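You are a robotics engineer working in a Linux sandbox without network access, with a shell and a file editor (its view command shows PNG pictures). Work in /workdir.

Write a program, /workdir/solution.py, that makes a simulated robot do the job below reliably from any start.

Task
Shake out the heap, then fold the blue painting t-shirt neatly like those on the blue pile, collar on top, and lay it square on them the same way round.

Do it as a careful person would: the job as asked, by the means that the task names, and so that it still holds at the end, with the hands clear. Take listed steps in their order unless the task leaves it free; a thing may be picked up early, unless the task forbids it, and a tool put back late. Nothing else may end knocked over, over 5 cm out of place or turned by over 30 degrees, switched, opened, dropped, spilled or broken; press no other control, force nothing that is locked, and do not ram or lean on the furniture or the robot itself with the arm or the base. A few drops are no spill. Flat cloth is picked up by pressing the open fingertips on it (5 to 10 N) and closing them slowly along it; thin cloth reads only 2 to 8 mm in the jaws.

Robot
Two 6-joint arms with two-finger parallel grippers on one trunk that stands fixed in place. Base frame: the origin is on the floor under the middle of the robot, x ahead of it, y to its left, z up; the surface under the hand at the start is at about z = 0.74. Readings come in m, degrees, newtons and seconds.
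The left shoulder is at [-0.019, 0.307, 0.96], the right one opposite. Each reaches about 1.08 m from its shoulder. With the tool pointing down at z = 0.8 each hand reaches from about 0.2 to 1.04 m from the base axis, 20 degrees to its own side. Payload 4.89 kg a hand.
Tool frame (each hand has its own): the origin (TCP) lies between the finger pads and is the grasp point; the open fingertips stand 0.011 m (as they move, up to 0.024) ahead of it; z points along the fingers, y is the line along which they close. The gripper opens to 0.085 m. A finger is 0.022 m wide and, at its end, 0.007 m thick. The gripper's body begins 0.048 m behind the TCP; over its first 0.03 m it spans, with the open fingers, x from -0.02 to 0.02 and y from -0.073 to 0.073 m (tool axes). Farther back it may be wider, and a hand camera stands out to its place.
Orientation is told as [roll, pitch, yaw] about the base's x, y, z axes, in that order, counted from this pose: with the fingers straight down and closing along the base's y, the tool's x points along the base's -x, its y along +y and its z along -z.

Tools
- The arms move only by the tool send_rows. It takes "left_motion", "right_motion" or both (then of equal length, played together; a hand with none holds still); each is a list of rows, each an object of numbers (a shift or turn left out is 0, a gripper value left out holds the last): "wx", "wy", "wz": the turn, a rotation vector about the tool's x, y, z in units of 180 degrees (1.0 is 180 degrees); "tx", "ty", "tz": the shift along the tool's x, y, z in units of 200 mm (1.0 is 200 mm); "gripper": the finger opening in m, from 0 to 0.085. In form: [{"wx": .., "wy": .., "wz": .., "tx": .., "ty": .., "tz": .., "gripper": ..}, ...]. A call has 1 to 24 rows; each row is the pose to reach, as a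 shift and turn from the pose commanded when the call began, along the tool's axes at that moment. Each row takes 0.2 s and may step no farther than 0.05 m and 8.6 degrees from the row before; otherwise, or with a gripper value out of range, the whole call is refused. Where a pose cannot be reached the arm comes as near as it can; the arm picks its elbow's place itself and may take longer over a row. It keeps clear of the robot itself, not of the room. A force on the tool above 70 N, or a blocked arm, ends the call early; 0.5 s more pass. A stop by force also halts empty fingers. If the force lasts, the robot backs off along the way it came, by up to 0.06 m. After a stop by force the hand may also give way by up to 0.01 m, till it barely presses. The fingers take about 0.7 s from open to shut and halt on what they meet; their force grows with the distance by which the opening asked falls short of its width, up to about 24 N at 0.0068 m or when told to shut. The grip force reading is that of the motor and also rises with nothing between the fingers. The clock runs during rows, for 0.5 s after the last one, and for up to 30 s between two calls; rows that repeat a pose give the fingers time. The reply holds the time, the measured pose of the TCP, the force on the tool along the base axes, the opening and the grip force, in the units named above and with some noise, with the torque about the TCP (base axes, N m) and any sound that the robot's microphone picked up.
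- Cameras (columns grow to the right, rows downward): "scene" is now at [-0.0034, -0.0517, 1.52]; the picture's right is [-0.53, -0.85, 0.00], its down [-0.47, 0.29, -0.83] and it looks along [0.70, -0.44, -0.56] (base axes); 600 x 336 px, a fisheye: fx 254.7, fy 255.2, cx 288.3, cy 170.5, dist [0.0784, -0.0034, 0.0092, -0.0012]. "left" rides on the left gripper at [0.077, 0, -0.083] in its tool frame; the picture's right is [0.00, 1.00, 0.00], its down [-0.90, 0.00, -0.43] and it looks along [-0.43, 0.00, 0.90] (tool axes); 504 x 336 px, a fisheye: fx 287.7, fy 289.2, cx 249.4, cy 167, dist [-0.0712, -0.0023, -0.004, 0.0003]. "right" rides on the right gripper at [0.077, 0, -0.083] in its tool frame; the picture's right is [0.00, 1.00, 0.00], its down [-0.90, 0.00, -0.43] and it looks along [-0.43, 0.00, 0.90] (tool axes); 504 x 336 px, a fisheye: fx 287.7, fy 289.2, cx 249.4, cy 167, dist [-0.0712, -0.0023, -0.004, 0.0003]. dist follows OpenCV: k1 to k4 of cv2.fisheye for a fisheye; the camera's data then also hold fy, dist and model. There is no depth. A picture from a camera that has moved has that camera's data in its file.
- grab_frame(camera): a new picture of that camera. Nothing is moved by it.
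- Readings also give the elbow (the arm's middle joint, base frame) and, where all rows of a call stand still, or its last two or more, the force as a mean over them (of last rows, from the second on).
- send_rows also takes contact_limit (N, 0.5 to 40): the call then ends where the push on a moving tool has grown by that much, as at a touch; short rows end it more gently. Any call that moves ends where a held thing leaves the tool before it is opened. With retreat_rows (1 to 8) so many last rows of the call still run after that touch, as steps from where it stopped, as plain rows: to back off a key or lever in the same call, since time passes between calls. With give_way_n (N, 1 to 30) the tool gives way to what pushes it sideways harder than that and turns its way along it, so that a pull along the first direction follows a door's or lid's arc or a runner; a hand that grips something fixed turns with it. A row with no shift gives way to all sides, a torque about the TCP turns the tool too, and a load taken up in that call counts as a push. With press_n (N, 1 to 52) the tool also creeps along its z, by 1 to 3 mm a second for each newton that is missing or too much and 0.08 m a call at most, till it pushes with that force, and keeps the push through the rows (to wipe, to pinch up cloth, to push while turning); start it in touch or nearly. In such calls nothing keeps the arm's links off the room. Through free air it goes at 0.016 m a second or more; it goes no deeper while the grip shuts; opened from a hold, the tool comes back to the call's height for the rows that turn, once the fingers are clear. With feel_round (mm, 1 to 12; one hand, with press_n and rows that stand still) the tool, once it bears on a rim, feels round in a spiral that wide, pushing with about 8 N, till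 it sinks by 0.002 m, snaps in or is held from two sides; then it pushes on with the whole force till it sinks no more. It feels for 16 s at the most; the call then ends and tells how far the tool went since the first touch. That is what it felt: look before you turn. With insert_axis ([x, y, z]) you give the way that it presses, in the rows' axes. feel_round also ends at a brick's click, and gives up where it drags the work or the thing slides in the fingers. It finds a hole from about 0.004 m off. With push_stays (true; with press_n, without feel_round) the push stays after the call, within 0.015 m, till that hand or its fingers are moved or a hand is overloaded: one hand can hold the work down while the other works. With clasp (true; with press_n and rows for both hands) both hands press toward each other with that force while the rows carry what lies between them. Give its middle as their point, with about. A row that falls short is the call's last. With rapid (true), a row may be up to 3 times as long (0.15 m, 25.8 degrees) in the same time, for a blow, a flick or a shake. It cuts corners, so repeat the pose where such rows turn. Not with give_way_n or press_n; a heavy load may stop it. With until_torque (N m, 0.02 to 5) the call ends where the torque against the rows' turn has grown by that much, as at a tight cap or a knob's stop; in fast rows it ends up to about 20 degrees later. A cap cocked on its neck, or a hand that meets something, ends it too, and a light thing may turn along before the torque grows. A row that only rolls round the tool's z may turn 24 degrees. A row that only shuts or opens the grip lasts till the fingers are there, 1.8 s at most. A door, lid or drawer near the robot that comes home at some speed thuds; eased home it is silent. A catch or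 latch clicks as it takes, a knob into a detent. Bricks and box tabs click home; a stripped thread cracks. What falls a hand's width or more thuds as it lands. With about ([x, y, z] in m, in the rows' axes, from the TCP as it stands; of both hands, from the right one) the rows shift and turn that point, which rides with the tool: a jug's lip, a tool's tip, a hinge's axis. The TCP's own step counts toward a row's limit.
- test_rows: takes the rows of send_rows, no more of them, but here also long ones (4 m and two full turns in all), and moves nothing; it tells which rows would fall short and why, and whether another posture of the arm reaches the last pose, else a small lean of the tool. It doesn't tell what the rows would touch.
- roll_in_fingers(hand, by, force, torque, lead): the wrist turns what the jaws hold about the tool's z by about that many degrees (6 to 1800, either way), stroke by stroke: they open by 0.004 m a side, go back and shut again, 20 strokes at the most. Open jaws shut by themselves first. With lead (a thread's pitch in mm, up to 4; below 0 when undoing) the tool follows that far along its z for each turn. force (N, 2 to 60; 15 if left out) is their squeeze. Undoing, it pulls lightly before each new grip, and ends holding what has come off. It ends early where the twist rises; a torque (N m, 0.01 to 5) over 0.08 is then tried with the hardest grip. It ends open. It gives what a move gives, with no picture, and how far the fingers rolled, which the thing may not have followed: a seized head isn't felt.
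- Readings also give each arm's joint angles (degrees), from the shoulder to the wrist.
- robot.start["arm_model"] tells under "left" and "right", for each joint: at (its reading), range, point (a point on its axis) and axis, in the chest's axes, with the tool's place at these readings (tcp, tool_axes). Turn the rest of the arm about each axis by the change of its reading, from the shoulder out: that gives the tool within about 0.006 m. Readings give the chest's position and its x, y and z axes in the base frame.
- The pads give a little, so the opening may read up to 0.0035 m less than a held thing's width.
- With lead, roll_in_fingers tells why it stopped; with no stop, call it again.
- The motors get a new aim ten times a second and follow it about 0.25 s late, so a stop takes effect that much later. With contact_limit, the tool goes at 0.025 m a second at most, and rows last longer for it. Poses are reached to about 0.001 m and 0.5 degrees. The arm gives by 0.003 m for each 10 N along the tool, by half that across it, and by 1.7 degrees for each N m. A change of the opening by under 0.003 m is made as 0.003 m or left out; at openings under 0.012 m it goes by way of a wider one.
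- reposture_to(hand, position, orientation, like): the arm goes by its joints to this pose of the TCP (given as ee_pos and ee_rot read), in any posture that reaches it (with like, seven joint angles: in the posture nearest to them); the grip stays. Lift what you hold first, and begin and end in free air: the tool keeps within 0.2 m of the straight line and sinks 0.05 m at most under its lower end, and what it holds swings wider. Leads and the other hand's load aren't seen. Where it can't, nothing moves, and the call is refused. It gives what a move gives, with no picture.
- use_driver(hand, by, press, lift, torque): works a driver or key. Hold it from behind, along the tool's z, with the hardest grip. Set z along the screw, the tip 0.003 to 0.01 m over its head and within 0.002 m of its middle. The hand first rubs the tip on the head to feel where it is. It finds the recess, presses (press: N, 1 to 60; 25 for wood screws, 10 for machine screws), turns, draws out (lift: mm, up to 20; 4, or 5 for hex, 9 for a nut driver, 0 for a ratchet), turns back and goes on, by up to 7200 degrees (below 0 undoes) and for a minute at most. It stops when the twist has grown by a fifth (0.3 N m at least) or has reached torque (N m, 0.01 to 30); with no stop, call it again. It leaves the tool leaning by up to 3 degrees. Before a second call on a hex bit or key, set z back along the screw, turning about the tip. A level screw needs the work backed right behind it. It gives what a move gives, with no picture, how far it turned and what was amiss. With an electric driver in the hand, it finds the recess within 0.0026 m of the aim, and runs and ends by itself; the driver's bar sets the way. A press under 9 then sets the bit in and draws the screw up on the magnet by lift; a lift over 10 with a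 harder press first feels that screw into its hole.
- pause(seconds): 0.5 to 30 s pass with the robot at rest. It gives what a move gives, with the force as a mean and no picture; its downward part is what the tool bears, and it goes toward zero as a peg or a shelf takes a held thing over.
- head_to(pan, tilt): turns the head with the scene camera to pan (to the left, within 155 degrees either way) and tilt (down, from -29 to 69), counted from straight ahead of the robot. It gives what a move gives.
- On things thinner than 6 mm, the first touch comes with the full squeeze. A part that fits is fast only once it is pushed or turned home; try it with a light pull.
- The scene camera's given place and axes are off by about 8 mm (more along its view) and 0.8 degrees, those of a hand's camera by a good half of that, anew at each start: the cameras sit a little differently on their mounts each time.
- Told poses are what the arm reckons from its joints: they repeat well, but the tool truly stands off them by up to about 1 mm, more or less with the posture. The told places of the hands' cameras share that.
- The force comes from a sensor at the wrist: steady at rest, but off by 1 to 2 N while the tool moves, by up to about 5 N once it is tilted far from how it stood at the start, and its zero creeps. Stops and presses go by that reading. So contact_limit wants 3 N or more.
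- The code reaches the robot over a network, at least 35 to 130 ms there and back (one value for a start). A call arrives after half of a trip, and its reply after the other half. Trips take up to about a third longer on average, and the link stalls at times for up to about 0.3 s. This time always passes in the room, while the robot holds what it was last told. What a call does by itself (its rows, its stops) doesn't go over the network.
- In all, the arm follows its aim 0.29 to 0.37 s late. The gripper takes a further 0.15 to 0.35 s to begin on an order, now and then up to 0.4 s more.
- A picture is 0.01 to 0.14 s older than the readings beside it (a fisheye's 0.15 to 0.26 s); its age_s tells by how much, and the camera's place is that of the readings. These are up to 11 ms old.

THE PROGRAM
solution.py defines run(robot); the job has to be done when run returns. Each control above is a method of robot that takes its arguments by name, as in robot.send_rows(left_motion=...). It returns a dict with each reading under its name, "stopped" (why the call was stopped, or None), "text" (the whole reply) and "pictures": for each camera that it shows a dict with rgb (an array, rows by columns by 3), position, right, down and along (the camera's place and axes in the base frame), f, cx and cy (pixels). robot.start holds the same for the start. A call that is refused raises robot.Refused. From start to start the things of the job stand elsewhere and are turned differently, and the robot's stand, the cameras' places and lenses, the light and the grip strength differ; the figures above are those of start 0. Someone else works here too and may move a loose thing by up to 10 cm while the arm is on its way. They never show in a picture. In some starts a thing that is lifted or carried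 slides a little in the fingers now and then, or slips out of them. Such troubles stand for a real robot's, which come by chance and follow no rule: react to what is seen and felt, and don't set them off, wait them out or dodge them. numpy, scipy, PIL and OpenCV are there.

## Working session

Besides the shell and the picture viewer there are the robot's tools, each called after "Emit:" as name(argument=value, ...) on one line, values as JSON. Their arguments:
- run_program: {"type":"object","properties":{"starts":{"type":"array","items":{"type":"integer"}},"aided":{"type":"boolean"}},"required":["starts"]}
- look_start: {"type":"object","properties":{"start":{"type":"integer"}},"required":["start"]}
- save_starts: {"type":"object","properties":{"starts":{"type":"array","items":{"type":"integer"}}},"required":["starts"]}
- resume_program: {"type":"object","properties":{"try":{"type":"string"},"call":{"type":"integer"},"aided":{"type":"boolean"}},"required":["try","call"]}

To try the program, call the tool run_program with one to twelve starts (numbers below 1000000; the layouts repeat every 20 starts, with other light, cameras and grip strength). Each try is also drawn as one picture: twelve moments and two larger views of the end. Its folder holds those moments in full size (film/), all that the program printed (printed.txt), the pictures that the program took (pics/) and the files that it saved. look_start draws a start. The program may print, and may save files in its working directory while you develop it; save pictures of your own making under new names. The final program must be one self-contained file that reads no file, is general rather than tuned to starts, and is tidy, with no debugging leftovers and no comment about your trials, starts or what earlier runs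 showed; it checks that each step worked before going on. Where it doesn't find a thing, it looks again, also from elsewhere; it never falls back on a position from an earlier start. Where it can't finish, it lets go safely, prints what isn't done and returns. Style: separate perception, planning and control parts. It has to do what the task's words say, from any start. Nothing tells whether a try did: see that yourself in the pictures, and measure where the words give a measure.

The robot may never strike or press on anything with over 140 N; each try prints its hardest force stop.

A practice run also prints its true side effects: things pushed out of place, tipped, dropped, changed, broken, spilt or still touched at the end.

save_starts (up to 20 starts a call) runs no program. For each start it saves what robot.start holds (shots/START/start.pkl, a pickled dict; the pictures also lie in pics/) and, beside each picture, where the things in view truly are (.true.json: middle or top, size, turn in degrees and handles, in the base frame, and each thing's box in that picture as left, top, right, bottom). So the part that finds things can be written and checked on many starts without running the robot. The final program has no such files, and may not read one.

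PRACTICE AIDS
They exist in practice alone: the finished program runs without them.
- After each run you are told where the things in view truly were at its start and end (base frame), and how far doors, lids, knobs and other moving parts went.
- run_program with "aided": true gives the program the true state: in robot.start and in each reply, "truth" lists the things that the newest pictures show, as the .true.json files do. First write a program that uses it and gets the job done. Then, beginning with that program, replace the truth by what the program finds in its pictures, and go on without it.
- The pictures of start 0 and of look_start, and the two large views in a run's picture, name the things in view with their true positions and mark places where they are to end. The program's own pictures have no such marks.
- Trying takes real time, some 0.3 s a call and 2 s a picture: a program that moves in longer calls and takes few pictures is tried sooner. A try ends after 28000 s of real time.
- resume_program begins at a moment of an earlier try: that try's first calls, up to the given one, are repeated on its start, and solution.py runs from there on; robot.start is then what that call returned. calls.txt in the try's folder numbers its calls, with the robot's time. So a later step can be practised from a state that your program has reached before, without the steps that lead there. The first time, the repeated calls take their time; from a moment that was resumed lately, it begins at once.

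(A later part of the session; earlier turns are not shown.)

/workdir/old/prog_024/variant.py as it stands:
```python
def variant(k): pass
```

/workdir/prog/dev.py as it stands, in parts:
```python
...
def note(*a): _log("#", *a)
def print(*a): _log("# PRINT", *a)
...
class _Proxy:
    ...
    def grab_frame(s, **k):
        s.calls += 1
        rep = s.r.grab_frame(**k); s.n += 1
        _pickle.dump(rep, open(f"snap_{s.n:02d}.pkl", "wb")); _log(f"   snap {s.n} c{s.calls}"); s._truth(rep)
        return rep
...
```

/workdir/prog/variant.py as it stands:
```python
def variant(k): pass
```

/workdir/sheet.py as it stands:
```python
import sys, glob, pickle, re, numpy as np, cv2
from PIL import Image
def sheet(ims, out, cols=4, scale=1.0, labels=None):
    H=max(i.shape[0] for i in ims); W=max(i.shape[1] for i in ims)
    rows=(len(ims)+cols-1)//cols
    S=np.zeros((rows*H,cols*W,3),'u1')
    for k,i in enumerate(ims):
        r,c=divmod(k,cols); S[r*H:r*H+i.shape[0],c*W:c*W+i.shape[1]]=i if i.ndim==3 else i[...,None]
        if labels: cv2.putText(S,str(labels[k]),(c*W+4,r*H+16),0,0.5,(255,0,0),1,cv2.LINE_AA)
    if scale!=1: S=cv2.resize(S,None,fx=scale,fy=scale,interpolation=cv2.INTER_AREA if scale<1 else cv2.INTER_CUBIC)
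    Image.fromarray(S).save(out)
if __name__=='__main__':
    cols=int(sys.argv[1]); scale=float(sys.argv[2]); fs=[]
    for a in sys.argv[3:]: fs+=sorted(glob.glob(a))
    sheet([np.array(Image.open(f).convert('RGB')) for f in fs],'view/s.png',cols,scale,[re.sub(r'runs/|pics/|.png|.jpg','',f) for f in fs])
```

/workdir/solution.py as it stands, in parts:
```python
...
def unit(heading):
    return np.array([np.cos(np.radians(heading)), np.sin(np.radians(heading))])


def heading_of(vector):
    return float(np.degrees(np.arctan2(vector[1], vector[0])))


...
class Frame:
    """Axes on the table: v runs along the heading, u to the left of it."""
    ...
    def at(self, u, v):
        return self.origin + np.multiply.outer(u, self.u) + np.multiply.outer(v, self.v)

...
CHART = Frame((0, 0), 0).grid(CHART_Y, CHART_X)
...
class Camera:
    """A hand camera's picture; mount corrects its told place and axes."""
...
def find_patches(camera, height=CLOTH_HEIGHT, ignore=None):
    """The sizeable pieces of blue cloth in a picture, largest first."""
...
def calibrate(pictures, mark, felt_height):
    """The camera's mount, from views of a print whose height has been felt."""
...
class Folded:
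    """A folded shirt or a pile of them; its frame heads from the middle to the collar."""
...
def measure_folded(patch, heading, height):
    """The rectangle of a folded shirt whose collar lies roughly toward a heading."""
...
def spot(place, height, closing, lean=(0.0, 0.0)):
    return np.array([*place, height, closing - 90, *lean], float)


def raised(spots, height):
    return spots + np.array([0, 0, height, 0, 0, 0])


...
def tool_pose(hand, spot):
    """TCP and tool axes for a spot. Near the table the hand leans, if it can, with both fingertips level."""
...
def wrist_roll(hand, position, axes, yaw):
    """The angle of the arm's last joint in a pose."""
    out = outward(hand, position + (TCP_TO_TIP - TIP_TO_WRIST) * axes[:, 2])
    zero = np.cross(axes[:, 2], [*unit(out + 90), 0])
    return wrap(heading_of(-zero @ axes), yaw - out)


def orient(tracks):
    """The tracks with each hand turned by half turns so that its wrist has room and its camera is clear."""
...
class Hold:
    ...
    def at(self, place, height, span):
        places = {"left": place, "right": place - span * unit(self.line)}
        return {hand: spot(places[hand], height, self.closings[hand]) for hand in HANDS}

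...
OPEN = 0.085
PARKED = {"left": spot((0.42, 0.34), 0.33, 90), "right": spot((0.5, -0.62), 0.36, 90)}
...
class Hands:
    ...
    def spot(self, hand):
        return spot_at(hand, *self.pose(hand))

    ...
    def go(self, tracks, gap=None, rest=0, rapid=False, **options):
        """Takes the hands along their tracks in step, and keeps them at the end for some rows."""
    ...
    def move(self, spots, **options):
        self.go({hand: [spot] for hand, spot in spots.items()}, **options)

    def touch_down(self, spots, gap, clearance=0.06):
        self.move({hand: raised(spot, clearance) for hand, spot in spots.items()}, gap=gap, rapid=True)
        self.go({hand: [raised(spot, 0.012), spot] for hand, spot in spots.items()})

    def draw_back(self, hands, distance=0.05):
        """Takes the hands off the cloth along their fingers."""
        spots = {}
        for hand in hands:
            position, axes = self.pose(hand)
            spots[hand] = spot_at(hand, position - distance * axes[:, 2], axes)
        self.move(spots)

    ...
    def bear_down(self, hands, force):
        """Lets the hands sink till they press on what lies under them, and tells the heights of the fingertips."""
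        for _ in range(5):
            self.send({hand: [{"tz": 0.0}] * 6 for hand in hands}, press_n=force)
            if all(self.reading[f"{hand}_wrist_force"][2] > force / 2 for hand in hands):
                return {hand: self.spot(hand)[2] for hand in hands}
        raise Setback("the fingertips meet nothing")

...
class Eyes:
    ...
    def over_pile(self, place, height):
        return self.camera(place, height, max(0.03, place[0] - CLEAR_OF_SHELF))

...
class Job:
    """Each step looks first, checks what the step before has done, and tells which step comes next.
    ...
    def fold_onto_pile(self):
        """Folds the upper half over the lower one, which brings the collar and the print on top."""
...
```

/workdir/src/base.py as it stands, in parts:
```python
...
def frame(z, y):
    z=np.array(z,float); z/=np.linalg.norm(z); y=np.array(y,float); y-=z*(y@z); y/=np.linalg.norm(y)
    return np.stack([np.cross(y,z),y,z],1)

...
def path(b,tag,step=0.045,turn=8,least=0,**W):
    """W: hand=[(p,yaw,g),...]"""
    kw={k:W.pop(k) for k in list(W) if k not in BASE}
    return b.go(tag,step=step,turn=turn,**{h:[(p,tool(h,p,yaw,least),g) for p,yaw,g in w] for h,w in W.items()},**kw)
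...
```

```bash
cd /workdir && cat > state.py <<'EOF'
"""state.py RUN K : prints code that restores mount and pile of a final-build try"""
import sys, glob, json, numpy as np
from PIL import Image
sys.path.insert(0,'old'); import solution_024 as S
def load(f):
    d=json.load(open(f[:-4]+'.json'))
    p={k:(np.array(v) if isinstance(v,list) else v) for k,v in d.items()}
    p['rgb']=np.array(Image.open(f).convert('RGB')); return p
def state(run,k):
    d=f'runs/{run}_start{k}'
    P=[load(f) for f in sorted(glob.glob(d+'/pics/*_right.png')) if not f.endswith('000_right.png')]
    while True:
        pr=max(S.find_patches(S.Camera(P[0]),0.03),key=lambda p:p.printed.sum(),default=None)
        if pr is not None and pr.printed.sum()>=100 and abs(P[1]['position'][2]-P[0]['position'][2])>0.1: break
        P=P[1:]
    h=0.042; m=S.calibrate(P[1:6],S.CHART[pr.printed].mean(0),h)
    c=S.Camera(P[6],m); pa=min(S.find_patches(c,h),key=lambda q:np.linalg.norm(q.centre-pr.centre))
    return m,S.measure_folded(pa,S.heading_of(pa.centre-S.CHART[pa.printed].mean(0)),h)
if __name__=='__main__':
    m,p=state(sys.argv[1],sys.argv[2])
    print(f"MOUNT=np.array({m.round(5).tolist()})\nPILE=Folded(Frame({p.frame.origin.round(4).tolist()},{p.frame.heading:.2f}),{p.width:.4f},{p.length:.4f},{p.height},{p.fill:.3f})")
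EOF
python state.py 024 524 > st524.py; cat st524.py
cat > x1.py <<'EOF'
def side_views(job, tag):
    p=job.eyes.pile
    for name,(u,v,closing,ld) in dict(right=(-0.27,0.0,0,90),front=(0.0,-0.26,90,0)).items():
        # look along the lean; camera sits on the upper side
        tr=[spot(p.frame.at(u,v),0.06,p.frame.heading+closing+k,50*unit(p.frame.heading+ld)) for k in (0,180,-180)]
        best=None
        for s in tr:
            try: pos,ax=tool_pose("right",s)
            except Setback: continue
            if ax[2,0]>0 and abs(wrist_roll("right",pos,ax,s[3]))<175: best=s
        if best is None: note("no view",name); continue
        try:
            job.hands.move({"left":PARKED["left"],"right":raised(best,0.1)},gap=OPEN,rapid=True)
            job.hands.move({"right":best},rest=2,rapid=True)
            job.eyes.robot.grab_frame(camera="right"); note("view",tag,name)
            job.hands.move({"right":raised(best,0.12)},rapid=True)
        except Setback as e: note("view failed",name,str(e))
def _run(robot):
    job=Job(robot); job.eyes.mount=MOUNT; job.eyes.pile=p=PILE; job.eyes.shirt_place=p.frame.at(0,-0.2)
    hands=job.hands
    job.fold_onto_pile()
    job.eyes.over_pile(p.frame.origin,0.28)
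    side_views(job,"before")
    for (u,v) in ((-0.075,0.09),(-0.075,0.04),(0.075,0.09)):
        s=orient({"right":[spot(p.frame.at(u,v),p.height+0.03,p.frame.heading)]})["right"][0]
        hands.touch_down({"right":s},0.03,0.05)
        note("pat",u,v,hands.bear_down(["right"],8))
        hands.draw_back(["right"])
        job.eyes.over_pile(p.frame.origin,0.28)
    side_views(job,"after")
EOF
cat prog/[0-4]_*.py prog/dev.py prog/variant.py st524.py x1.py > solution.py; python -m py_compile solution.py
```

```text
MOUNT=np.array([-0.00132, 0.00457, 0.00429, 0.00106, 0.00904, 0.00076])
PILE=Folded(Frame([0.6613, -0.0557],-13.67),0.1740,0.2124,0.042,0.915)
```

Emit:
resume_program(try="024_start524", call=137, aided=true)

```text
start 524: the program ran to its end; ended at 336 s after 48 calls; force stops 0; side effects: none; picture: runs/025_start524/film.png
truly, at the start (base frame, m): blue painting t-shirt middle [0.598, -0.369, 0.772], its own corners (two of the hem, then the upper outer ends) [[0.519, -0.376, 0.741], [0.591, -0.367, 0.741], [0.647, -0.468, 0.741], [0.543, -0.294, 0.741]], the middle of its top edge [0.682, -0.394, 0.745], 20% lying open; folded blue t-shirt middle [0.663, -0.058, 0.771], turned -105.0 degrees; folded blue t-shirt middle [0.672, -0.058, 0.75], turned -108.0 degrees
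truly, at the end (base frame, m): blue painting t-shirt middle [0.653, -0.055, 0.796], its own corners (two of the hem, then the upper outer ends) [[0.71, -0.067, 0.79], [0.716, -0.074, 0.79], [0.68, -0.042, 0.793], [0.677, -0.089, 0.803]], the middle of its top edge [0.764, -0.074, 0.783], 27% lying open; folded blue t-shirt middle [0.663, -0.058, 0.771], turned -105.0 degrees; folded blue t-shirt middle [0.672, -0.058, 0.75], turned -108.0 degrees
truly, parts that move: light switch rocker turns from -7 (shut) to 7 (open) degrees: 7 at the start, 7 to 7 on the way, 7 at the end
```

```bash
cd /workdir; cp old/solution_024.py solution.py; grep -v "^\[" runs/025_start524/log.txt | cut -c1-260; tail -1 runs/025_start524/log.txt | cut -c1-80; python - <<'EOF'
import glob,pickle
from sheet import sheet
fs=sorted(glob.glob('runs/025_start524/snap_*.pkl'))
sheet([pickle.load(open(f,'rb'))['pictures']['right']['rgb'] for f in fs],'view/s.png',3,1,[f[-6:-4] for f in fs])
EOF
```

```text
# layout 12
   snap 1 c2
   truth [[0.6970 -0.0680 0.8010] [0.7160 -0.0760 0.7960] [0.4320 0.0250 0.7600] [0.4260 -0.0230 0.7590]] neck [0.3460 0.0240 0.7420] open 0.4500 top 0.8160 c [0.5270 -0.0260 0.7660]
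# draped [-0.0062 -0.3341] 2.2915 [0.0850 -0.0870]
   truth [[0.7100 -0.0660 0.7900] [0.7160 -0.0740 0.7920] [0.6800 -0.0420 0.7930] [0.6760 -0.0890 0.8050]] neck [0.7600 -0.0720 0.7830] open 0.2600 top 0.8240 c [0.6520 -0.0540 0.7980]
   snap 2 c11
   truth [[0.7100 -0.0660 0.7900] [0.7160 -0.0740 0.7920] [0.6800 -0.0420 0.7930] [0.6760 -0.0890 0.8050]] neck [0.7600 -0.0720 0.7830] open 0.2600 top 0.8250 c [0.6520 -0.0540 0.7980]
   snap 3 c14
   truth [[0.7100 -0.0660 0.7900] [0.7160 -0.0740 0.7920] [0.6800 -0.0420 0.7930] [0.6760 -0.0890 0.8050]] neck [0.7600 -0.0720 0.7830] open 0.2600 top 0.8250 c [0.6520 -0.0540 0.7980]
# view before right
   snap 4 c18
   truth [[0.7100 -0.0660 0.7900] [0.7160 -0.0740 0.7920] [0.6800 -0.0420 0.7930] [0.6760 -0.0890 0.8050]] neck [0.7600 -0.0720 0.7830] open 0.2600 top 0.8250 c [0.6520 -0.0540 0.7980]
# view before front
# pat -0.0750 0.0900 {'right': np.float64(0.04566865721612837)}
   snap 5 c26
   truth [[0.7100 -0.0660 0.7900] [0.7160 -0.0730 0.7910] [0.6800 -0.0420 0.7930] [0.6770 -0.0890 0.8040]] neck [0.7610 -0.0720 0.7830] open 0.2600 top 0.8230 c [0.6520 -0.0540 0.7970]
# pat -0.0750 0.0400 {'right': np.float64(0.04994273338391604)}
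   snap 6 c33
   truth [[0.7100 -0.0660 0.7900] [0.7160 -0.0740 0.7910] [0.6800 -0.0420 0.7930] [0.6770 -0.0890 0.8030]] neck [0.7620 -0.0730 0.7830] open 0.2600 top 0.8220 c [0.6520 -0.0550 0.7970]
# pat 0.0750 0.0900 {'right': np.float64(0.045294450086765484)}
   snap 7 c40
   truth [[0.7100 -0.0670 0.7900] [0.7160 -0.0740 0.7900] [0.6800 -0.0420 0.7930] [0.6770 -0.0890 0.8030]] neck [0.7640 -0.0740 0.7830] open 0.2700 top 0.8210 c [0.6530 -0.0550 0.7960]
   snap 8 c43
   truth [[0.7100 -0.0670 0.7900] [0.7160 -0.0740 0.7900] [0.6800 -0.0420 0.7930] [0.6770 -0.0890 0.8030]] neck [0.7640 -0.0740 0.7830] open 0.2700 top 0.8210 c [0.6530 -0.0550 0.7960]
# view after right
   snap 9 c47
   truth [[0.7100 -0.0670 0.7900] [0.7160 -0.0740 0.7900] [0.6800 -0.0420 0.7930] [0.6770 -0.0890 0.8030]] neck [0.7640 -0.0740 0.7830] open 0.2700 top 0.8210 c [0.6530 -0.0550 0.7960]
# view after front
[336.0s/1643] c48 _run_module_as_main/_run_code/<module>/run/_run 2 stop: None r
```

View /workdir/view/s.png

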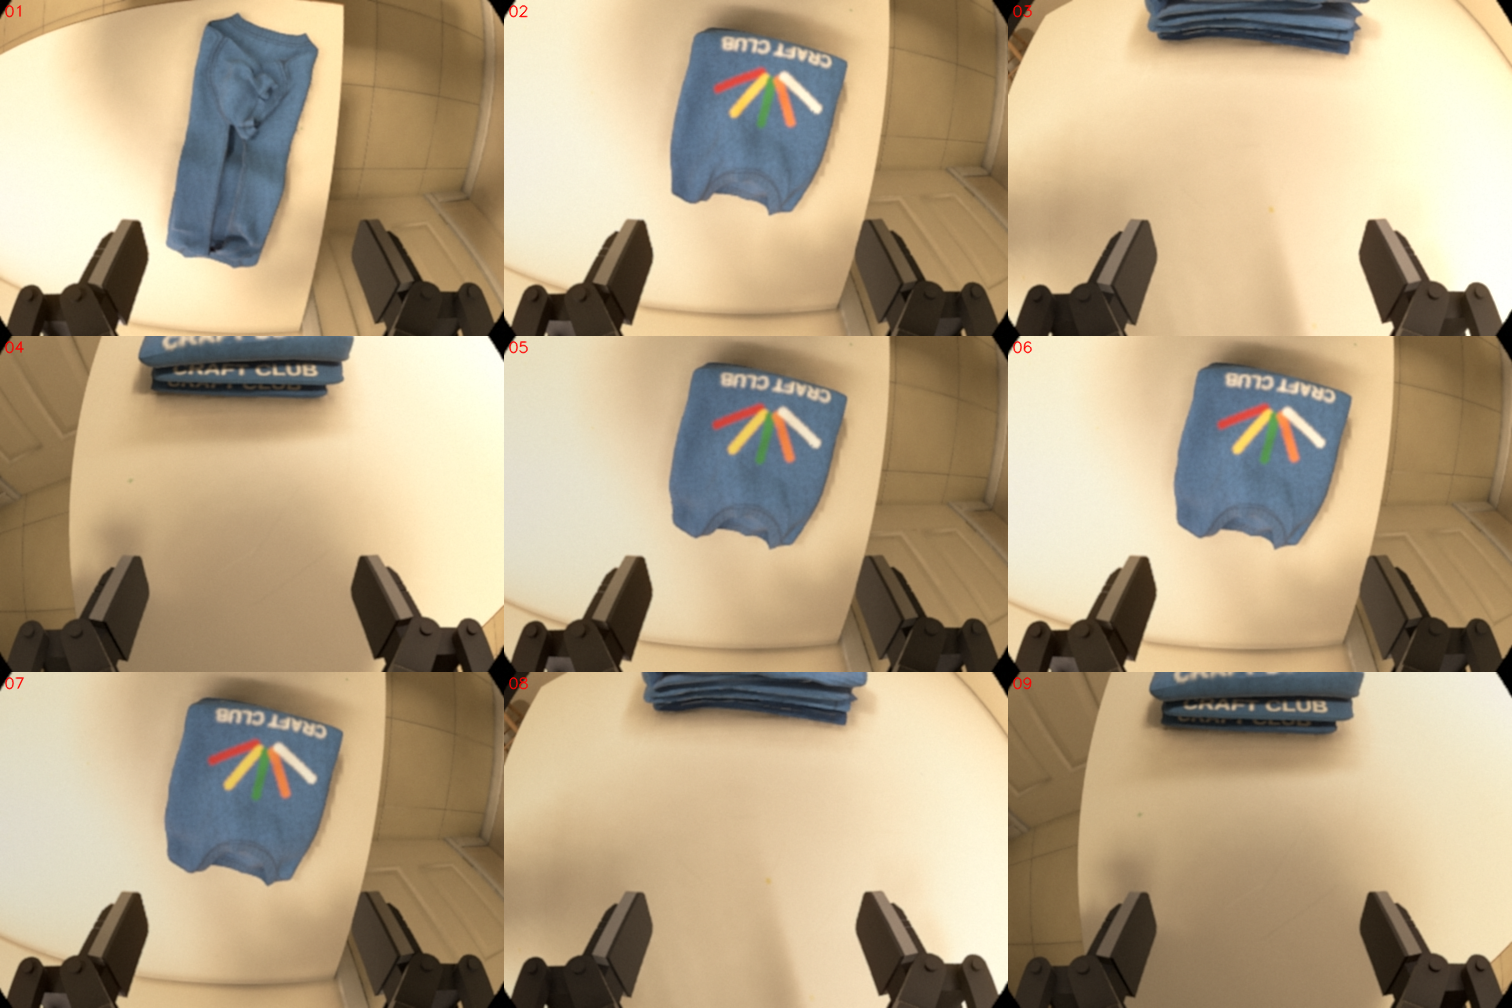

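```bash
cd /workdir && grep "^\[" runs/025_start524/log.txt | cut -c1-110 | head -30; ls runs/025_start524/film
```

```text
[264.5s/1354] c1 _run_module_as_main/_run_code/<module>/run/_run 3 stop: None l: [0.4202, 0.3408, 1.0935] [0.0
[267.3s/1359] c3 _run_module_as_main/_run_code/<module>/run/_run 9 stop: None l: [0.3939, 0.0913, 0.8248] [3.8
[268.6s/1363] c4 _run_module_as_main/_run_code/<module>/run/_run 3 stop: None l: [0.3935, 0.0918, 0.7652] [4.2
[272.0s/1390] c5 _run_module_as_main/_run_code/<module>/run/_run 12 stop: None l: [0.3963, 0.0743, 0.7673] [4.
[277.5s/1437] c6 _run_module_as_main/_run_code/<module>/run/_run 24 stop: None l: [0.7466, 0.0131, 0.8783] [-4
[278.8s/1447] c7 _run_module_as_main/_run_code/<module>/run/_run 3 stop: None l: [0.7609, 0.0092, 0.8245] [-44
[280.4s/1457] c8 _run_module_as_main/_run_code/<module>/run/_run 1 stop: None l: [0.7608, 0.0091, 0.8241] [-44
[281.5s/1463] c9 _run_module_as_main/_run_code/<module>/run/_run 2 stop: None l: [0.7798, 0.0391, 0.8599] [-44
[283.6s/1466] c10 _run_module_as_main/_run_code/<module>/run/_run 7 stop: None l: [0.4201, 0.3391, 1.0952] [-0
[285.8s/1469] c12 _run_module_as_main/_run_code/<module>/run/_run 6 stop: None l: [0.4202, 0.3399, 1.0939] [-0
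[287.1s/1470] c13 _run_module_as_main/_run_code/<module>/run/_run 3 stop: None r: [0.5942, -0.3359, 0.824] [0.
[288.2s/1472] c15 _run_module_as_main/_run_code/<module>/run/_run 2 stop: None r: [0.5926, -0.3353, 0.9437] [0
[292.0s/1476] c16 _run_module_as_main/_run_code/<module>/run/_run 15 stop: None l: [0.4202, 0.3408, 1.0942] [-
[293.3s/1477] c17 _run_module_as_main/_run_code/<module>/run/_run 3 stop: None r: [0.3909, 0.01, 0.8233] [-0.4
[294.5s/1479] c19 _run_module_as_main/_run_code/<module>/run/_run 2 stop: None r: [0.3908, 0.0093, 0.9447] [-0
[296.2s/1481] c20 _run_module_as_main/_run_code/<module>/run/_run 5 stop: None r: [0.7301, -0.1495, 0.8869] [0
[297.2s/1485] c21 _run_module_as_main/_run_code/<module>/run/_run 2 stop: None r: [0.7323, -0.1504, 0.8346] [-
[299.1s/1495] c22 _run_module_as_main/_run_code/<module>/run/_run 6 stop: None r: [0.7322, -0.1501, 0.8139] [-
[300.9s/1508] c23 _run_module_as_main/_run_code/<module>/run/_run 6 stop: None r: [0.7326, -0.1499, 0.8097] [0
[302.0s/1513] c24 _run_module_as_main/_run_code/<module>/run/_run 2 stop: None r: [0.7319, -0.1504, 0.8558] [-
[303.9s/1515] c25 _run_module_as_main/_run_code/<module>/run/_run 6 stop: None l: [0.4196, 0.3402, 1.094] [-0.
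[306.1s/1518] c27 _run_module_as_main/_run_code/<module>/run/_run 4 stop: None r: [0.6824, -0.1383, 0.8858] [0
[307.1s/1520] c28 _run_module_as_main/_run_code/<module>/run/_run 2 stop: None r: [0.6824, -0.1375, 0.8362] [0
[309.0s/1530] c29 _run_module_as_main/_run_code/<module>/run/_run 6 stop: None r: [0.6825, -0.1377, 0.8171] [0
[310.8s/1544] c30 _run_module_as_main/_run_code/<module>/run/_run 6 stop: None r: [0.6831, -0.1372, 0.814] [0.
[311.9s/1551] c31 _run_module_as_main/_run_code/<module>/run/_run 2 stop: None r: [0.6825, -0.1378, 0.86] [0.0
[313.8s/1554] c32 _run_module_as_main/_run_code/<module>/run/_run 6 stop: None l: [0.4202, 0.3404, 1.094] [0.1
[315.9s/1557] c34 _run_module_as_main/_run_code/<module>/run/_run 4 stop: None r: [0.766, -0.0037, 0.8857] [-0
[317.0s/1562] c35 _run_module_as_main/_run_code/<module>/run/_run 2 stop: None r: [0.7669, -0.0038, 0.8359] [0
[318.9s/1578] c36 _run_module_as_main/_run_code/<module>/run/_run 6 stop: None r: [0.767, -0.0038, 0.8155] [0.
00_0s.png
01_18s.png
02_43s.png
03_61s.png
04_81s.png
05_105s.png
06_130s.png
07_164s.png
08_196s.png
09_230s.png
10_287s.png
11_336s.png
```

View /workdir/runs/025_start524/film.png

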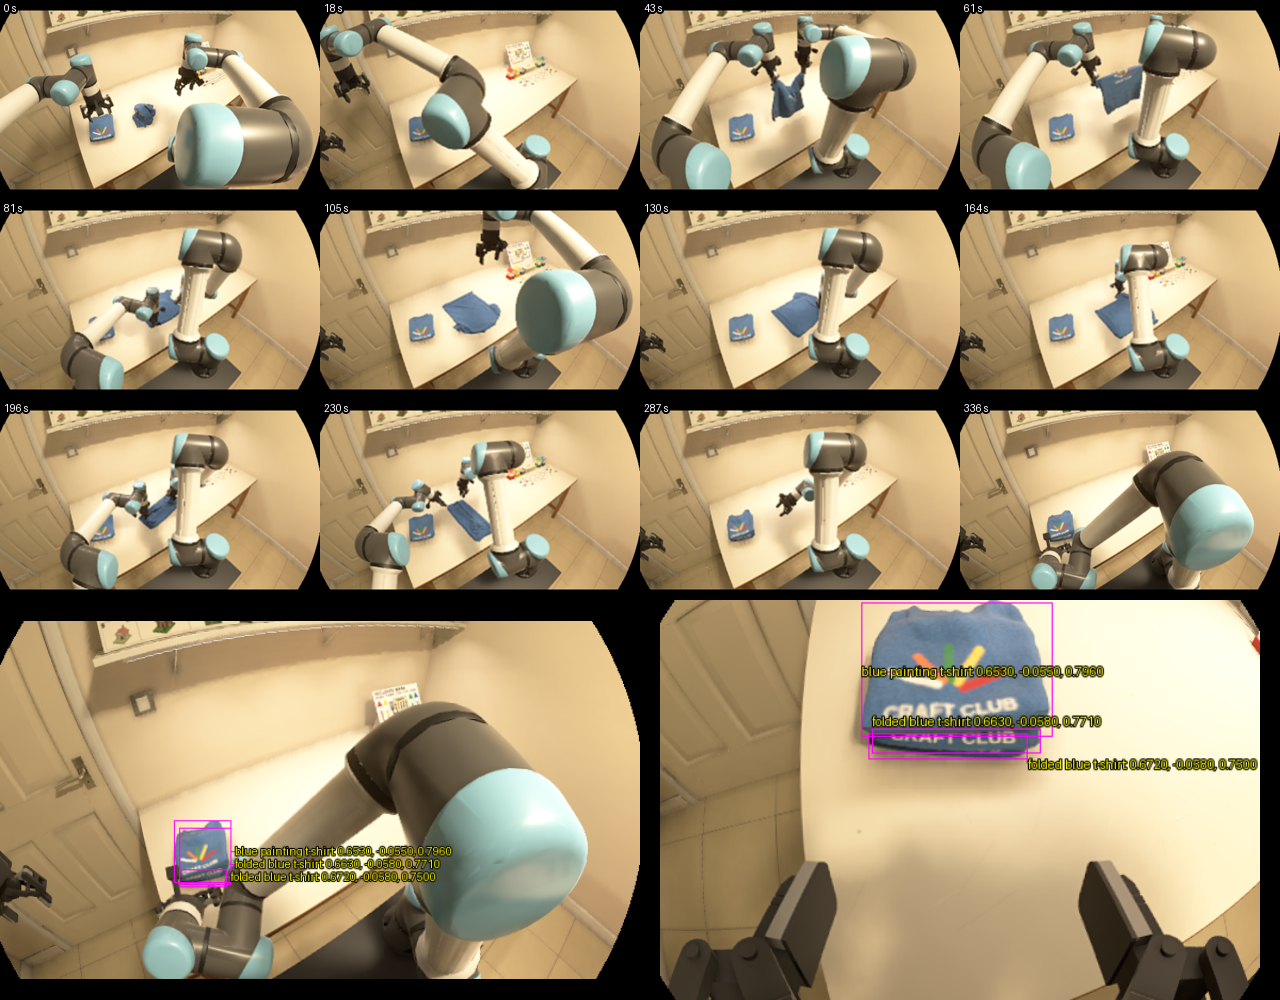

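```bash
cd /workdir && cat > xv.py <<'EOF'
def side_views(job, tag):
    p=job.eyes.pile
    for name,(u,v,closing,ld) in dict(right=(-0.22,0.0,0,90),front=(0.0,-0.2,90,0)).items():
        tr=[spot(p.frame.at(u,v),0.125,p.frame.heading+closing+k,42*unit(p.frame.heading+ld)) for k in (0,180,-180,360,-360)]
        best=None
        for s in tr:
            try: pos,ax=tool_pose("right",s)
            except Setback: continue
            if ax[2,0]<0 and abs(wrist_roll("right",pos,ax,s[3]))<175: best=s
        if best is None: note("no view",name); continue
        try:
            job.hands.move({"left":PARKED["left"],"right":raised(best,0.08)},gap=OPEN,rapid=True)
            job.hands.move({"right":best},rest=2,rapid=True)
            job.eyes.robot.grab_frame(camera="right"); note("view",tag,name)
            job.hands.move({"right":raised(best,0.1)},rapid=True)
        except Setback as e: note("view failed",name,str(e))
EOF
cat > x1.py <<'EOF'
def _run(robot):
    job=Job(robot); job.eyes.mount=MOUNT; job.eyes.pile=p=PILE; job.eyes.shirt_place=p.frame.at(0,-0.2)
    hands=job.hands
    job.fold_onto_pile()
    job.eyes.over_pile(p.frame.origin,0.28)
    side_views(job,"before")
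    for v in (-0.09,-0.04,0.01,0.06,0.095):
        for u in (0.045,-0.045):
            s=orient({"right":[spot(p.frame.at(u,v),p.height+0.006,p.frame.heading+90)]})["right"][0]
            hands.move({"right":raised(s,0.055)},gap=0.05,rapid=True)
            hands.go({"right":[raised(s,0.02),s]},rest=1)
            hands.move({"right":raised(s,0.055)})
        job.eyes.robot.grab_frame(camera="right")
    job.eyes.over_pile(p.frame.origin,0.28)
    side_views(job,"after")
EOF
cat prog/[0-4]_*.py prog/dev.py prog/variant.py st524.py xv.py x1.py > solution.py; python -m py_compile solution.py
```

```text
(no output)
```

Emit:
resume_program(try="024_start524", call=137, aided=true)

```text
start 524: the program ran to its end; ended at 339 s after 64 calls; force stops 0; side effects: none; picture: runs/026_start524/film.png
truly, at the start (base frame, m): blue painting t-shirt middle [0.598, -0.369, 0.772], its own corners (two of the hem, then the upper outer ends) [[0.519, -0.376, 0.741], [0.591, -0.367, 0.741], [0.647, -0.468, 0.741], [0.543, -0.294, 0.741]], the middle of its top edge [0.682, -0.394, 0.745], 20% lying open; folded blue t-shirt middle [0.663, -0.058, 0.771], turned -105.0 degrees; folded blue t-shirt middle [0.672, -0.058, 0.75], turned -108.0 degrees
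truly, at the end (base frame, m): blue painting t-shirt middle [0.652, -0.054, 0.794], its own corners (two of the hem, then the upper outer ends) [[0.708, -0.069, 0.789], [0.714, -0.075, 0.785], [0.686, -0.041, 0.8], [0.676, -0.09, 0.8]], the middle of its top edge [0.765, -0.07, 0.783], 27% lying open; folded blue t-shirt middle [0.663, -0.058, 0.771], turned -105.0 degrees; folded blue t-shirt middle [0.672, -0.058, 0.75], turned -108.0 degrees
```

```bash
cd /workdir; cp old/solution_024.py solution.py; cat > xs.py <<'EOF'
import glob,pickle,sys,re
from sheet import sheet
d=sorted(glob.glob('runs/0*'))[-1] if len(sys.argv)<2 else sys.argv[1]
ims=[];L=[]
for f in sorted(glob.glob(d+'/snap_*.pkl')):
    r=pickle.load(open(f,'rb')); p=r['pictures']['right']; im=p['rgb']
    if p['along'][2]>-0.6 and p['down'][2]>0: im=im[::-1,::-1]
    elif p['position'][2]<1.05: continue
    ims.append(im); L.append(f[-6:-4])
sheet(ims,'view/s.png',3,1,L)
for l in open(d+'/log.txt'):
    if l.startswith('   truth'): print('     ',l[l.index('neck'):].strip())
    elif not l.startswith('['): print(l.strip()[:200])
EOF
python xs.py
```

```text
# layout 12
snap 1 c2
      neck [0.3460 0.0240 0.7420] open 0.4500 top 0.8160 c [0.5270 -0.0260 0.7660]
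# draped [-0.0035 -0.3342] 1.1458 [0.0870 -0.0850]
      neck [0.7530 -0.0710 0.7830] open 0.2500 top 0.8300 c [0.6530 -0.0540 0.7990]
snap 2 c11
      neck [0.7530 -0.0710 0.7830] open 0.2500 top 0.8300 c [0.6530 -0.0540 0.7990]
snap 3 c14
      neck [0.7530 -0.0710 0.7830] open 0.2500 top 0.8300 c [0.6530 -0.0540 0.7990]
# view before right
snap 4 c18
      neck [0.7530 -0.0710 0.7830] open 0.2500 top 0.8300 c [0.6530 -0.0540 0.7990]
# view before front
snap 5 c26
      neck [0.7540 -0.0710 0.7830] open 0.2600 top 0.8290 c [0.6520 -0.0540 0.7970]
snap 6 c33
      neck [0.7540 -0.0710 0.7830] open 0.2600 top 0.8270 c [0.6510 -0.0540 0.7960]
snap 7 c40
      neck [0.7560 -0.0700 0.7830] open 0.2700 top 0.8190 c [0.6510 -0.0530 0.7950]
snap 8 c47
      neck [0.7650 -0.0700 0.7830] open 0.2700 top 0.8150 c [0.6520 -0.0540 0.7940]
snap 9 c54
      neck [0.7650 -0.0700 0.7830] open 0.2700 top 0.8150 c [0.6520 -0.0540 0.7940]
snap 10 c56
      neck [0.7650 -0.0700 0.7830] open 0.2700 top 0.8150 c [0.6520 -0.0540 0.7940]
snap 11 c59
      neck [0.7650 -0.0700 0.7830] open 0.2700 top 0.8150 c [0.6520 -0.0540 0.7940]
# view after right
snap 12 c63
      neck [0.7650 -0.0700 0.7830] open 0.2700 top 0.8150 c [0.6520 -0.0540 0.7940]
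# view after front
```

View /workdir/view/s.png

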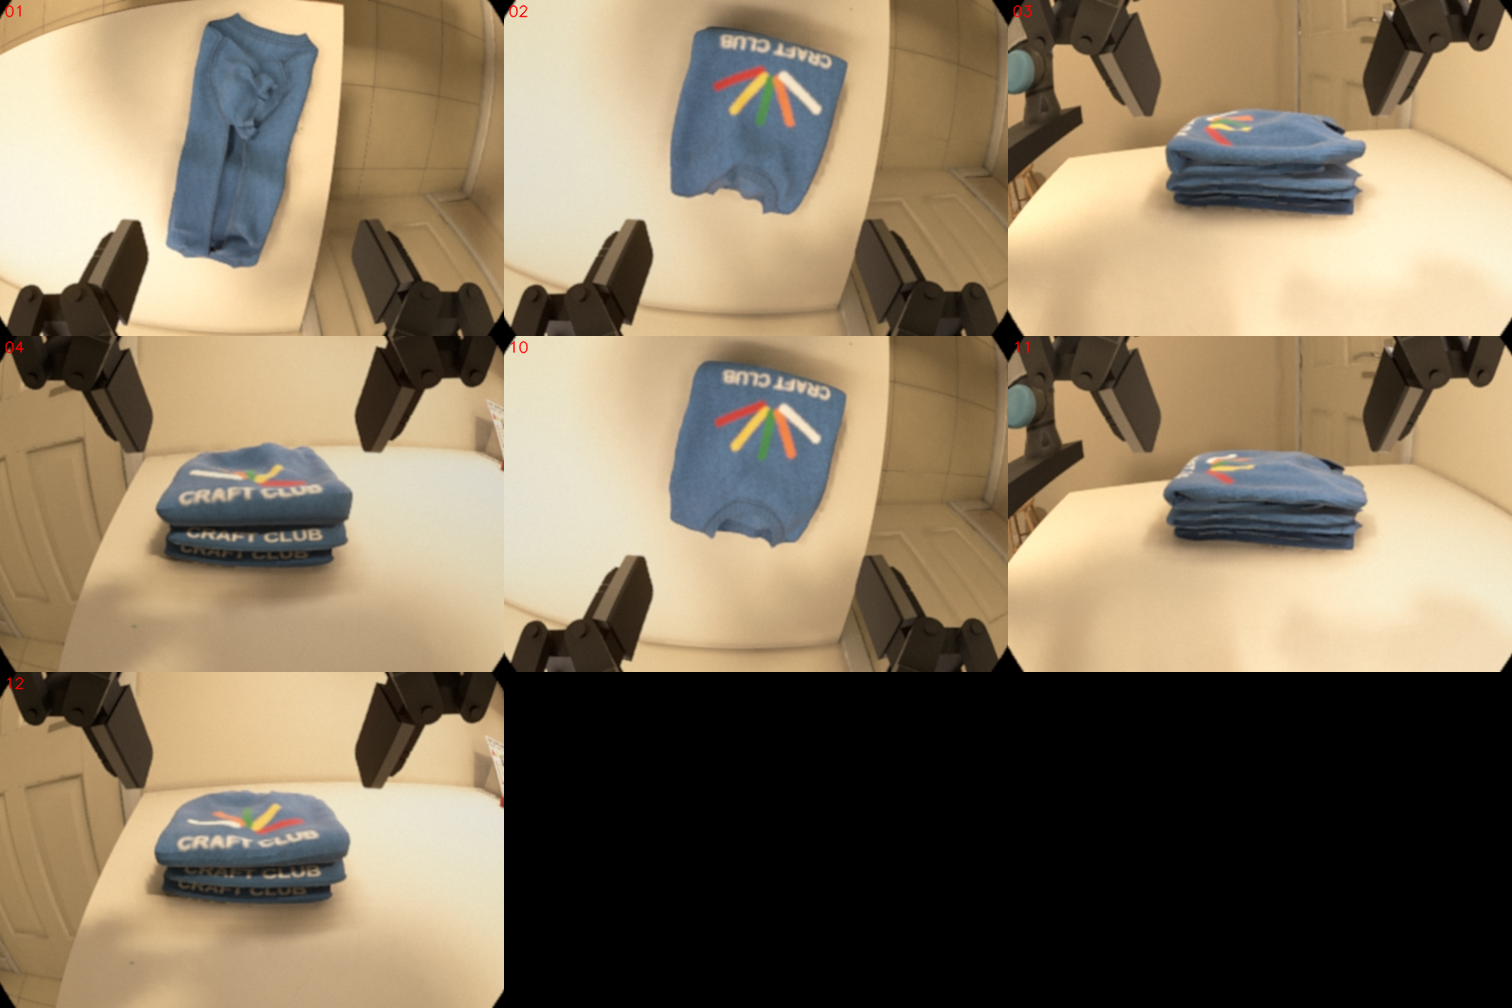

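```bash
cd /workdir && grep "^\[" runs/026_start524/log.txt | sed -n 17,50p | sed 's/_run_module.*_run //' | cut -c1-150; grep -n "def fold_onto_pile" -A 28 prog/4_job.py
```

```text
[296.6s/242] c21 3 stop: None r: [0.5847, 0.0093, 0.8133] [0.0, 0.2, -13.9] F[0.1, 0.0, 2.8] g0.05 0.0
[298.5s/258] c22 2 stop: None r: [0.5853, 0.0098, 0.8657] [-0.2, -0.3, -13.4] F[-0.4, 0.4, -1.1] g0.05 0.1
[299.5s/259] c23 1 stop: None r: [0.5627, -0.0783, 0.8667] [0.1, 0.1, -13.9] F[-1.2, 0.0, -0.7] g0.05 0.0
[300.8s/270] c24 3 stop: None r: [0.5636, -0.0781, 0.8128] [-0.1, 0.2, -13.4] F[-1.3, 0.1, 2.2] g0.05 0.3
[301.9s/278] c25 2 stop: None r: [0.5629, -0.0784, 0.8666] [0.2, -0.4, -13.9] F[-0.4, 0.7, -0.9] g0.05 0.0
[302.8s/281] c27 1 stop: None r: [0.6322, -0.002, 0.8668] [-0.4, 0.3, -13.4] F[-1.3, 0.5, 0.3] g0.05 0.1
[304.1s/290] c28 3 stop: None r: [0.6346, -0.0022, 0.8139] [0.3, 0.0, -13.9] F[-0.9, 0.5, 4.6] g0.05 0.8
[305.4s/305] c29 2 stop: None r: [0.6321, -0.0029, 0.8647] [0.1, -0.4, -13.4] F[-0.4, 0.2, -0.5] g0.05 0.0
[306.4s/307] c30 1 stop: None r: [0.6113, -0.0901, 0.8672] [-0.1, 0.3, -14.0] F[-0.3, 0.2, -0.3] g0.05 0.1
[307.7s/317] c31 3 stop: None r: [0.6125, -0.0898, 0.8129] [-0.1, -0.2, -13.4] F[-0.2, -0.1, 3.6] g0.05 0.1
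[308.8s/328] c32 2 stop: None r: [0.6116, -0.0901, 0.8658] [0.1, 0.2, -13.9] F[-0.6, 0.1, -1.0] g0.05 0.1
[309.7s/332] c34 1 stop: None r: [0.6812, -0.0141, 0.8666] [-0.4, 0.0, -13.4] F[-0.5, -0.4, -1.1] g0.05 0.0
[310.9s/339] c35 3 stop: None r: [0.6825, -0.0143, 0.8148] [0.4, -0.4, -14.0] F[-1.2, -0.2, 4.1] g0.05 0.9
[312.0s/347] c36 2 stop: None r: [0.6819, -0.014, 0.8651] [0.1, 0.2, -13.5] F[-0.9, 0.8, -0.3] g0.05 0.0
[312.9s/348] c37 1 stop: None r: [0.66, -0.1021, 0.8669] [0.3, 0.1, -13.5] F[-1.0, -0.3, -0.8] g0.05 0.0
[314.2s/357] c38 3 stop: None r: [0.6608, -0.1017, 0.8148] [-0.3, -0.2, -13.7] F[-0.3, 0.3, 5.7] g0.0504 0.8
[315.2s/364] c39 2 stop: None r: [0.6606, -0.1022, 0.864] [0.0, 0.2, -13.7] F[-0.6, 0.0, -0.6] g0.05 0.0
[316.4s/367] c41 1 stop: None r: [0.7296, -0.0255, 0.8669] [-0.2, 0.3, -13.6] F[-0.8, 0.2, -1.3] g0.05 0.0
[317.6s/375] c42 3 stop: None r: [0.7309, -0.027, 0.813] [0.1, -0.2, -13.7] F[-0.8, -0.4, 2.8] g0.05 0.1
[318.7s/384] c43 2 stop: None r: [0.7303, -0.0257, 0.8665] [0.2, -0.3, -13.7] F[-0.6, 0.4, -0.3] g0.05 0.0
[319.6s/385] c44 1 stop: None r: [0.7084, -0.114, 0.8671] [0.1, 0.3, -13.6] F[-0.4, 0.2, -0.2] g0.05 0.0
[320.9s/393] c45 3 stop: None r: [0.7091, -0.1136, 0.8133] [-0.2, -0.1, -13.7] F[-1.2, 0.3, 3.2] g0.05 0.2
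[321.9s/402] c46 2 stop: None r: [0.7086, -0.1138, 0.8648] [-0.3, -0.1, -13.7] F[-0.2, 0.6, -0.2] g0.05 0.0
[322.8s/405] c48 1 stop: None r: [0.7643, -0.0339, 0.8688] [0.2, 0.3, -13.8] F[-0.9, -0.1, -0.2] g0.05 0.0
[324.1s/410] c49 3 stop: None r: [0.7646, -0.0347, 0.8114] [0.2, -0.3, -13.7] F[-0.9, -0.1, 0.3] g0.05 0.0
[325.2s/419] c50 2 stop: None r: [0.7651, -0.034, 0.8667] [-0.2, -0.1, -13.7] F[0.0, -0.2, 0.0] g0.05 0.0
[326.0s/421] c51 1 stop: None r: [0.7426, -0.1223, 0.8672] [0.2, 0.3, -13.6] F[-1.0, 0.1, 0.3] g0.05 0.0
[327.3s/428] c52 3 stop: None r: [0.7434, -0.122, 0.8116] [-0.2, -0.1, -13.7] F[-1.0, 0.2, 0.2] g0.05 0.0
[328.4s/437] c53 2 stop: None r: [0.7426, -0.1216, 0.8671] [-0.2, -0.1, -13.7] F[-0.3, 0.7, -0.1] g0.05 0.0
[329.9s/440] c55 4 stop: None l: [0.4198, 0.3403, 1.0941] [0.0, 0.1, -0.2] F[-0.9, 0.4, -0.1] g0.0847 0.1 r: [0.6318, -0.0571, 1.0446] [0.3, 0.0, -0.2
[331.7s/444] c57 5 stop: None l: [0.4203, 0.3399, 1.0938] [-0.2, 0.1, 0.3] F[-0.3, -0.4, 1.3] g0.0847 0.1 r: [0.6067, -0.2852, 0.9709] [-0.2, -42.3, 7
[333.0s/445] c58 3 stop: None r: [0.6046, -0.2855, 0.8892] [0.3, -41.6, 76.4] F[-0.9, 0.7, -0.8] g0.0847 0.1
[333.9s/448] c60 1 stop: None r: [0.6058, -0.2851, 0.9904] [-0.1, -42.0, 76.2] F[0.0, 0.0, -1.5] g0.0847 0.1
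[336.5s/450] c61 5 stop: None l: [0.4205, 0.3394, 1.0939] [0.0, -0.5, -0.1] F[-0.4, 0.2, 0.4] g0.0847 0.0 r: [0.4502, -0.0043, 0.9712] [-0.2, -42.2, -
224:    def fold_onto_pile(self):
225-        """Folds the upper half over the lower one, which brings the collar and the print on top."""
226-        hands, eyes = self.hands, self.eyes
227-        top = Draped(eyes.shirt(0.34, 0.03, 0.008), eyes.pile)
228-        note("draped", eyes.pile.frame.local(top.frame.origin), wrap(top.frame.heading - eyes.pile.frame.heading - 180), top.sides)
229-        if not top.in_line:
230-            return self.start_over("the strip does not lie in line with the pile")
231-        tracks = plan_last_fold(top, eyes.pile, self.bite + CORNER_BITE)
232-        hands.gather(tracks, CORNER_JAWS)
233-        self.state = "stacked"
234-        try:
235-            hands.go({hand: track[2:] for hand, track in tracks.items()})
236-            hands.release()
237-        except Setback:
238-            self.put_down()
239-        return self.inspect if self.state == "stacked" else self.open_out
240-
241-    def inspect(self):
242-        """Ends the job if the shirt lies neat and square on the pile."""
243-        eyes, pile = self.eyes, self.eyes.pile
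244-        faults = ", ".join(faults_on_pile(eyes.pile_seen_by, pile, eyes.over_pile(pile.frame.origin, 0.28)))
245-        if not faults:
246-            return None
247-        if self.hands.reading["time_s"] > LAST_RESTART:
248-            raise Lost(f"the shirt is folded, but {faults}")
249-        self.start_over(faults)
250-        return self.take_off
251-
252-    def take_off(self):
```

```bash
cd /workdir && grep -n "note(" prog/*.py | cut -c1-220; for d in runs/022_start*; do echo "== $d"; grep -E "^# (near|far|strip|draped|print|package|flat)" $d/log.txt | cut -c1-200 | tail -9; done | head -90
```

```text
prog/1_perception.py:368:    note('print score', best)
prog/1_perception.py:381:    note("placed", pile.frame.local(placed.origin), placed.heading - pile.frame.heading, overhang, loose_end, package.width, package.length, package.fill)
prog/4_job.py:70:        note("open", self.state, shirt and (shirt.width, shirt.length, shirt.face_up, shirt.lies_open))
prog/4_job.py:88:        note("span of shirt", np.linalg.norm(pair[0] - pair[1]))
prog/4_job.py:92:        note("hem edge", hem and 1)
prog/4_job.py:127:            note("span", span, tension)
prog/4_job.py:148:        note("laid", shirt and (1, shirt.frame.origin, shirt.frame.heading, shirt.width, shirt.length))
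prog/4_job.py:177:        note("sleeves", [shirt.sleeve_tip(side) - shirt.neck for side in (-1, 1)], rumpled, shirt.neck)
prog/4_job.py:195:        note("crease", crease, shirt.neck)
prog/4_job.py:212:            note("pile", eyes.pile.frame.origin, eyes.pile.frame.heading, eyes.pile.width, eyes.pile.length, eyes.pile.height)
prog/4_job.py:228:        note("draped", eyes.pile.frame.local(top.frame.origin), wrap(top.frame.heading - eyes.pile.frame.heading - 180), top.sides)
prog/dev.py:12:def note(*a): _log("#", *a)
prog/dev.py:45:    note("layout", k)
prog/dev.py:48:    except _Done: note("time limit")
prog/dev.py:50:        import traceback; note("CRASH", traceback.format_exc())
== runs/022_start402
# draped [-0.0014 -0.3290] -1.1458 [0.0910 -0.0930]
# print score 0.9646
== runs/022_start404
# draped [0.0086 -0.3310] -1.1458 [0.0930 -0.0910]
# print score 0.9598
== runs/022_start405
# draped [-0.0023 -0.3250] 0.0000 [0.0950 -0.0930]
# print score 0.9526
== runs/022_start408
# draped [0.0042 -0.3230] 0.0000 [0.0890 -0.0930]
# print score 0.9520
== runs/022_start409
# draped [-0.0017 -0.3211] 0.0000 [0.0950 -0.0930]
# print score 0.9696
== runs/022_start411
# draped [0.0014 -0.3330] 1.1458 [0.0930 -0.0970]
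# print score 0.9594
== runs/022_start413
# draped [-0.0046 -0.3362] 0.0000 [0.0970 -0.0970]
# print score 0.9538
== runs/022_start414
# draped [-0.0056 -0.3220] 1.1458 [0.0950 -0.0950]
# print score 0.9534
== runs/022_start416
# draped [-0.0093 -0.3262] 3.4336 [0.0910 -0.0910]
# print score 0.9601
== runs/022_start417
# draped [-0.0327 -0.3168] 5.7197 [0.0880 -0.0900]
# print score 0.9369
== runs/022_start418
# draped [0.0090 -0.3270] 0.0000 [0.0910 -0.0910]
# print score 0.9458
== runs/022_start419
# draped [0.0053 -0.3290] -1.1458 [0.0930 -0.0950]
# print score 0.9558
```

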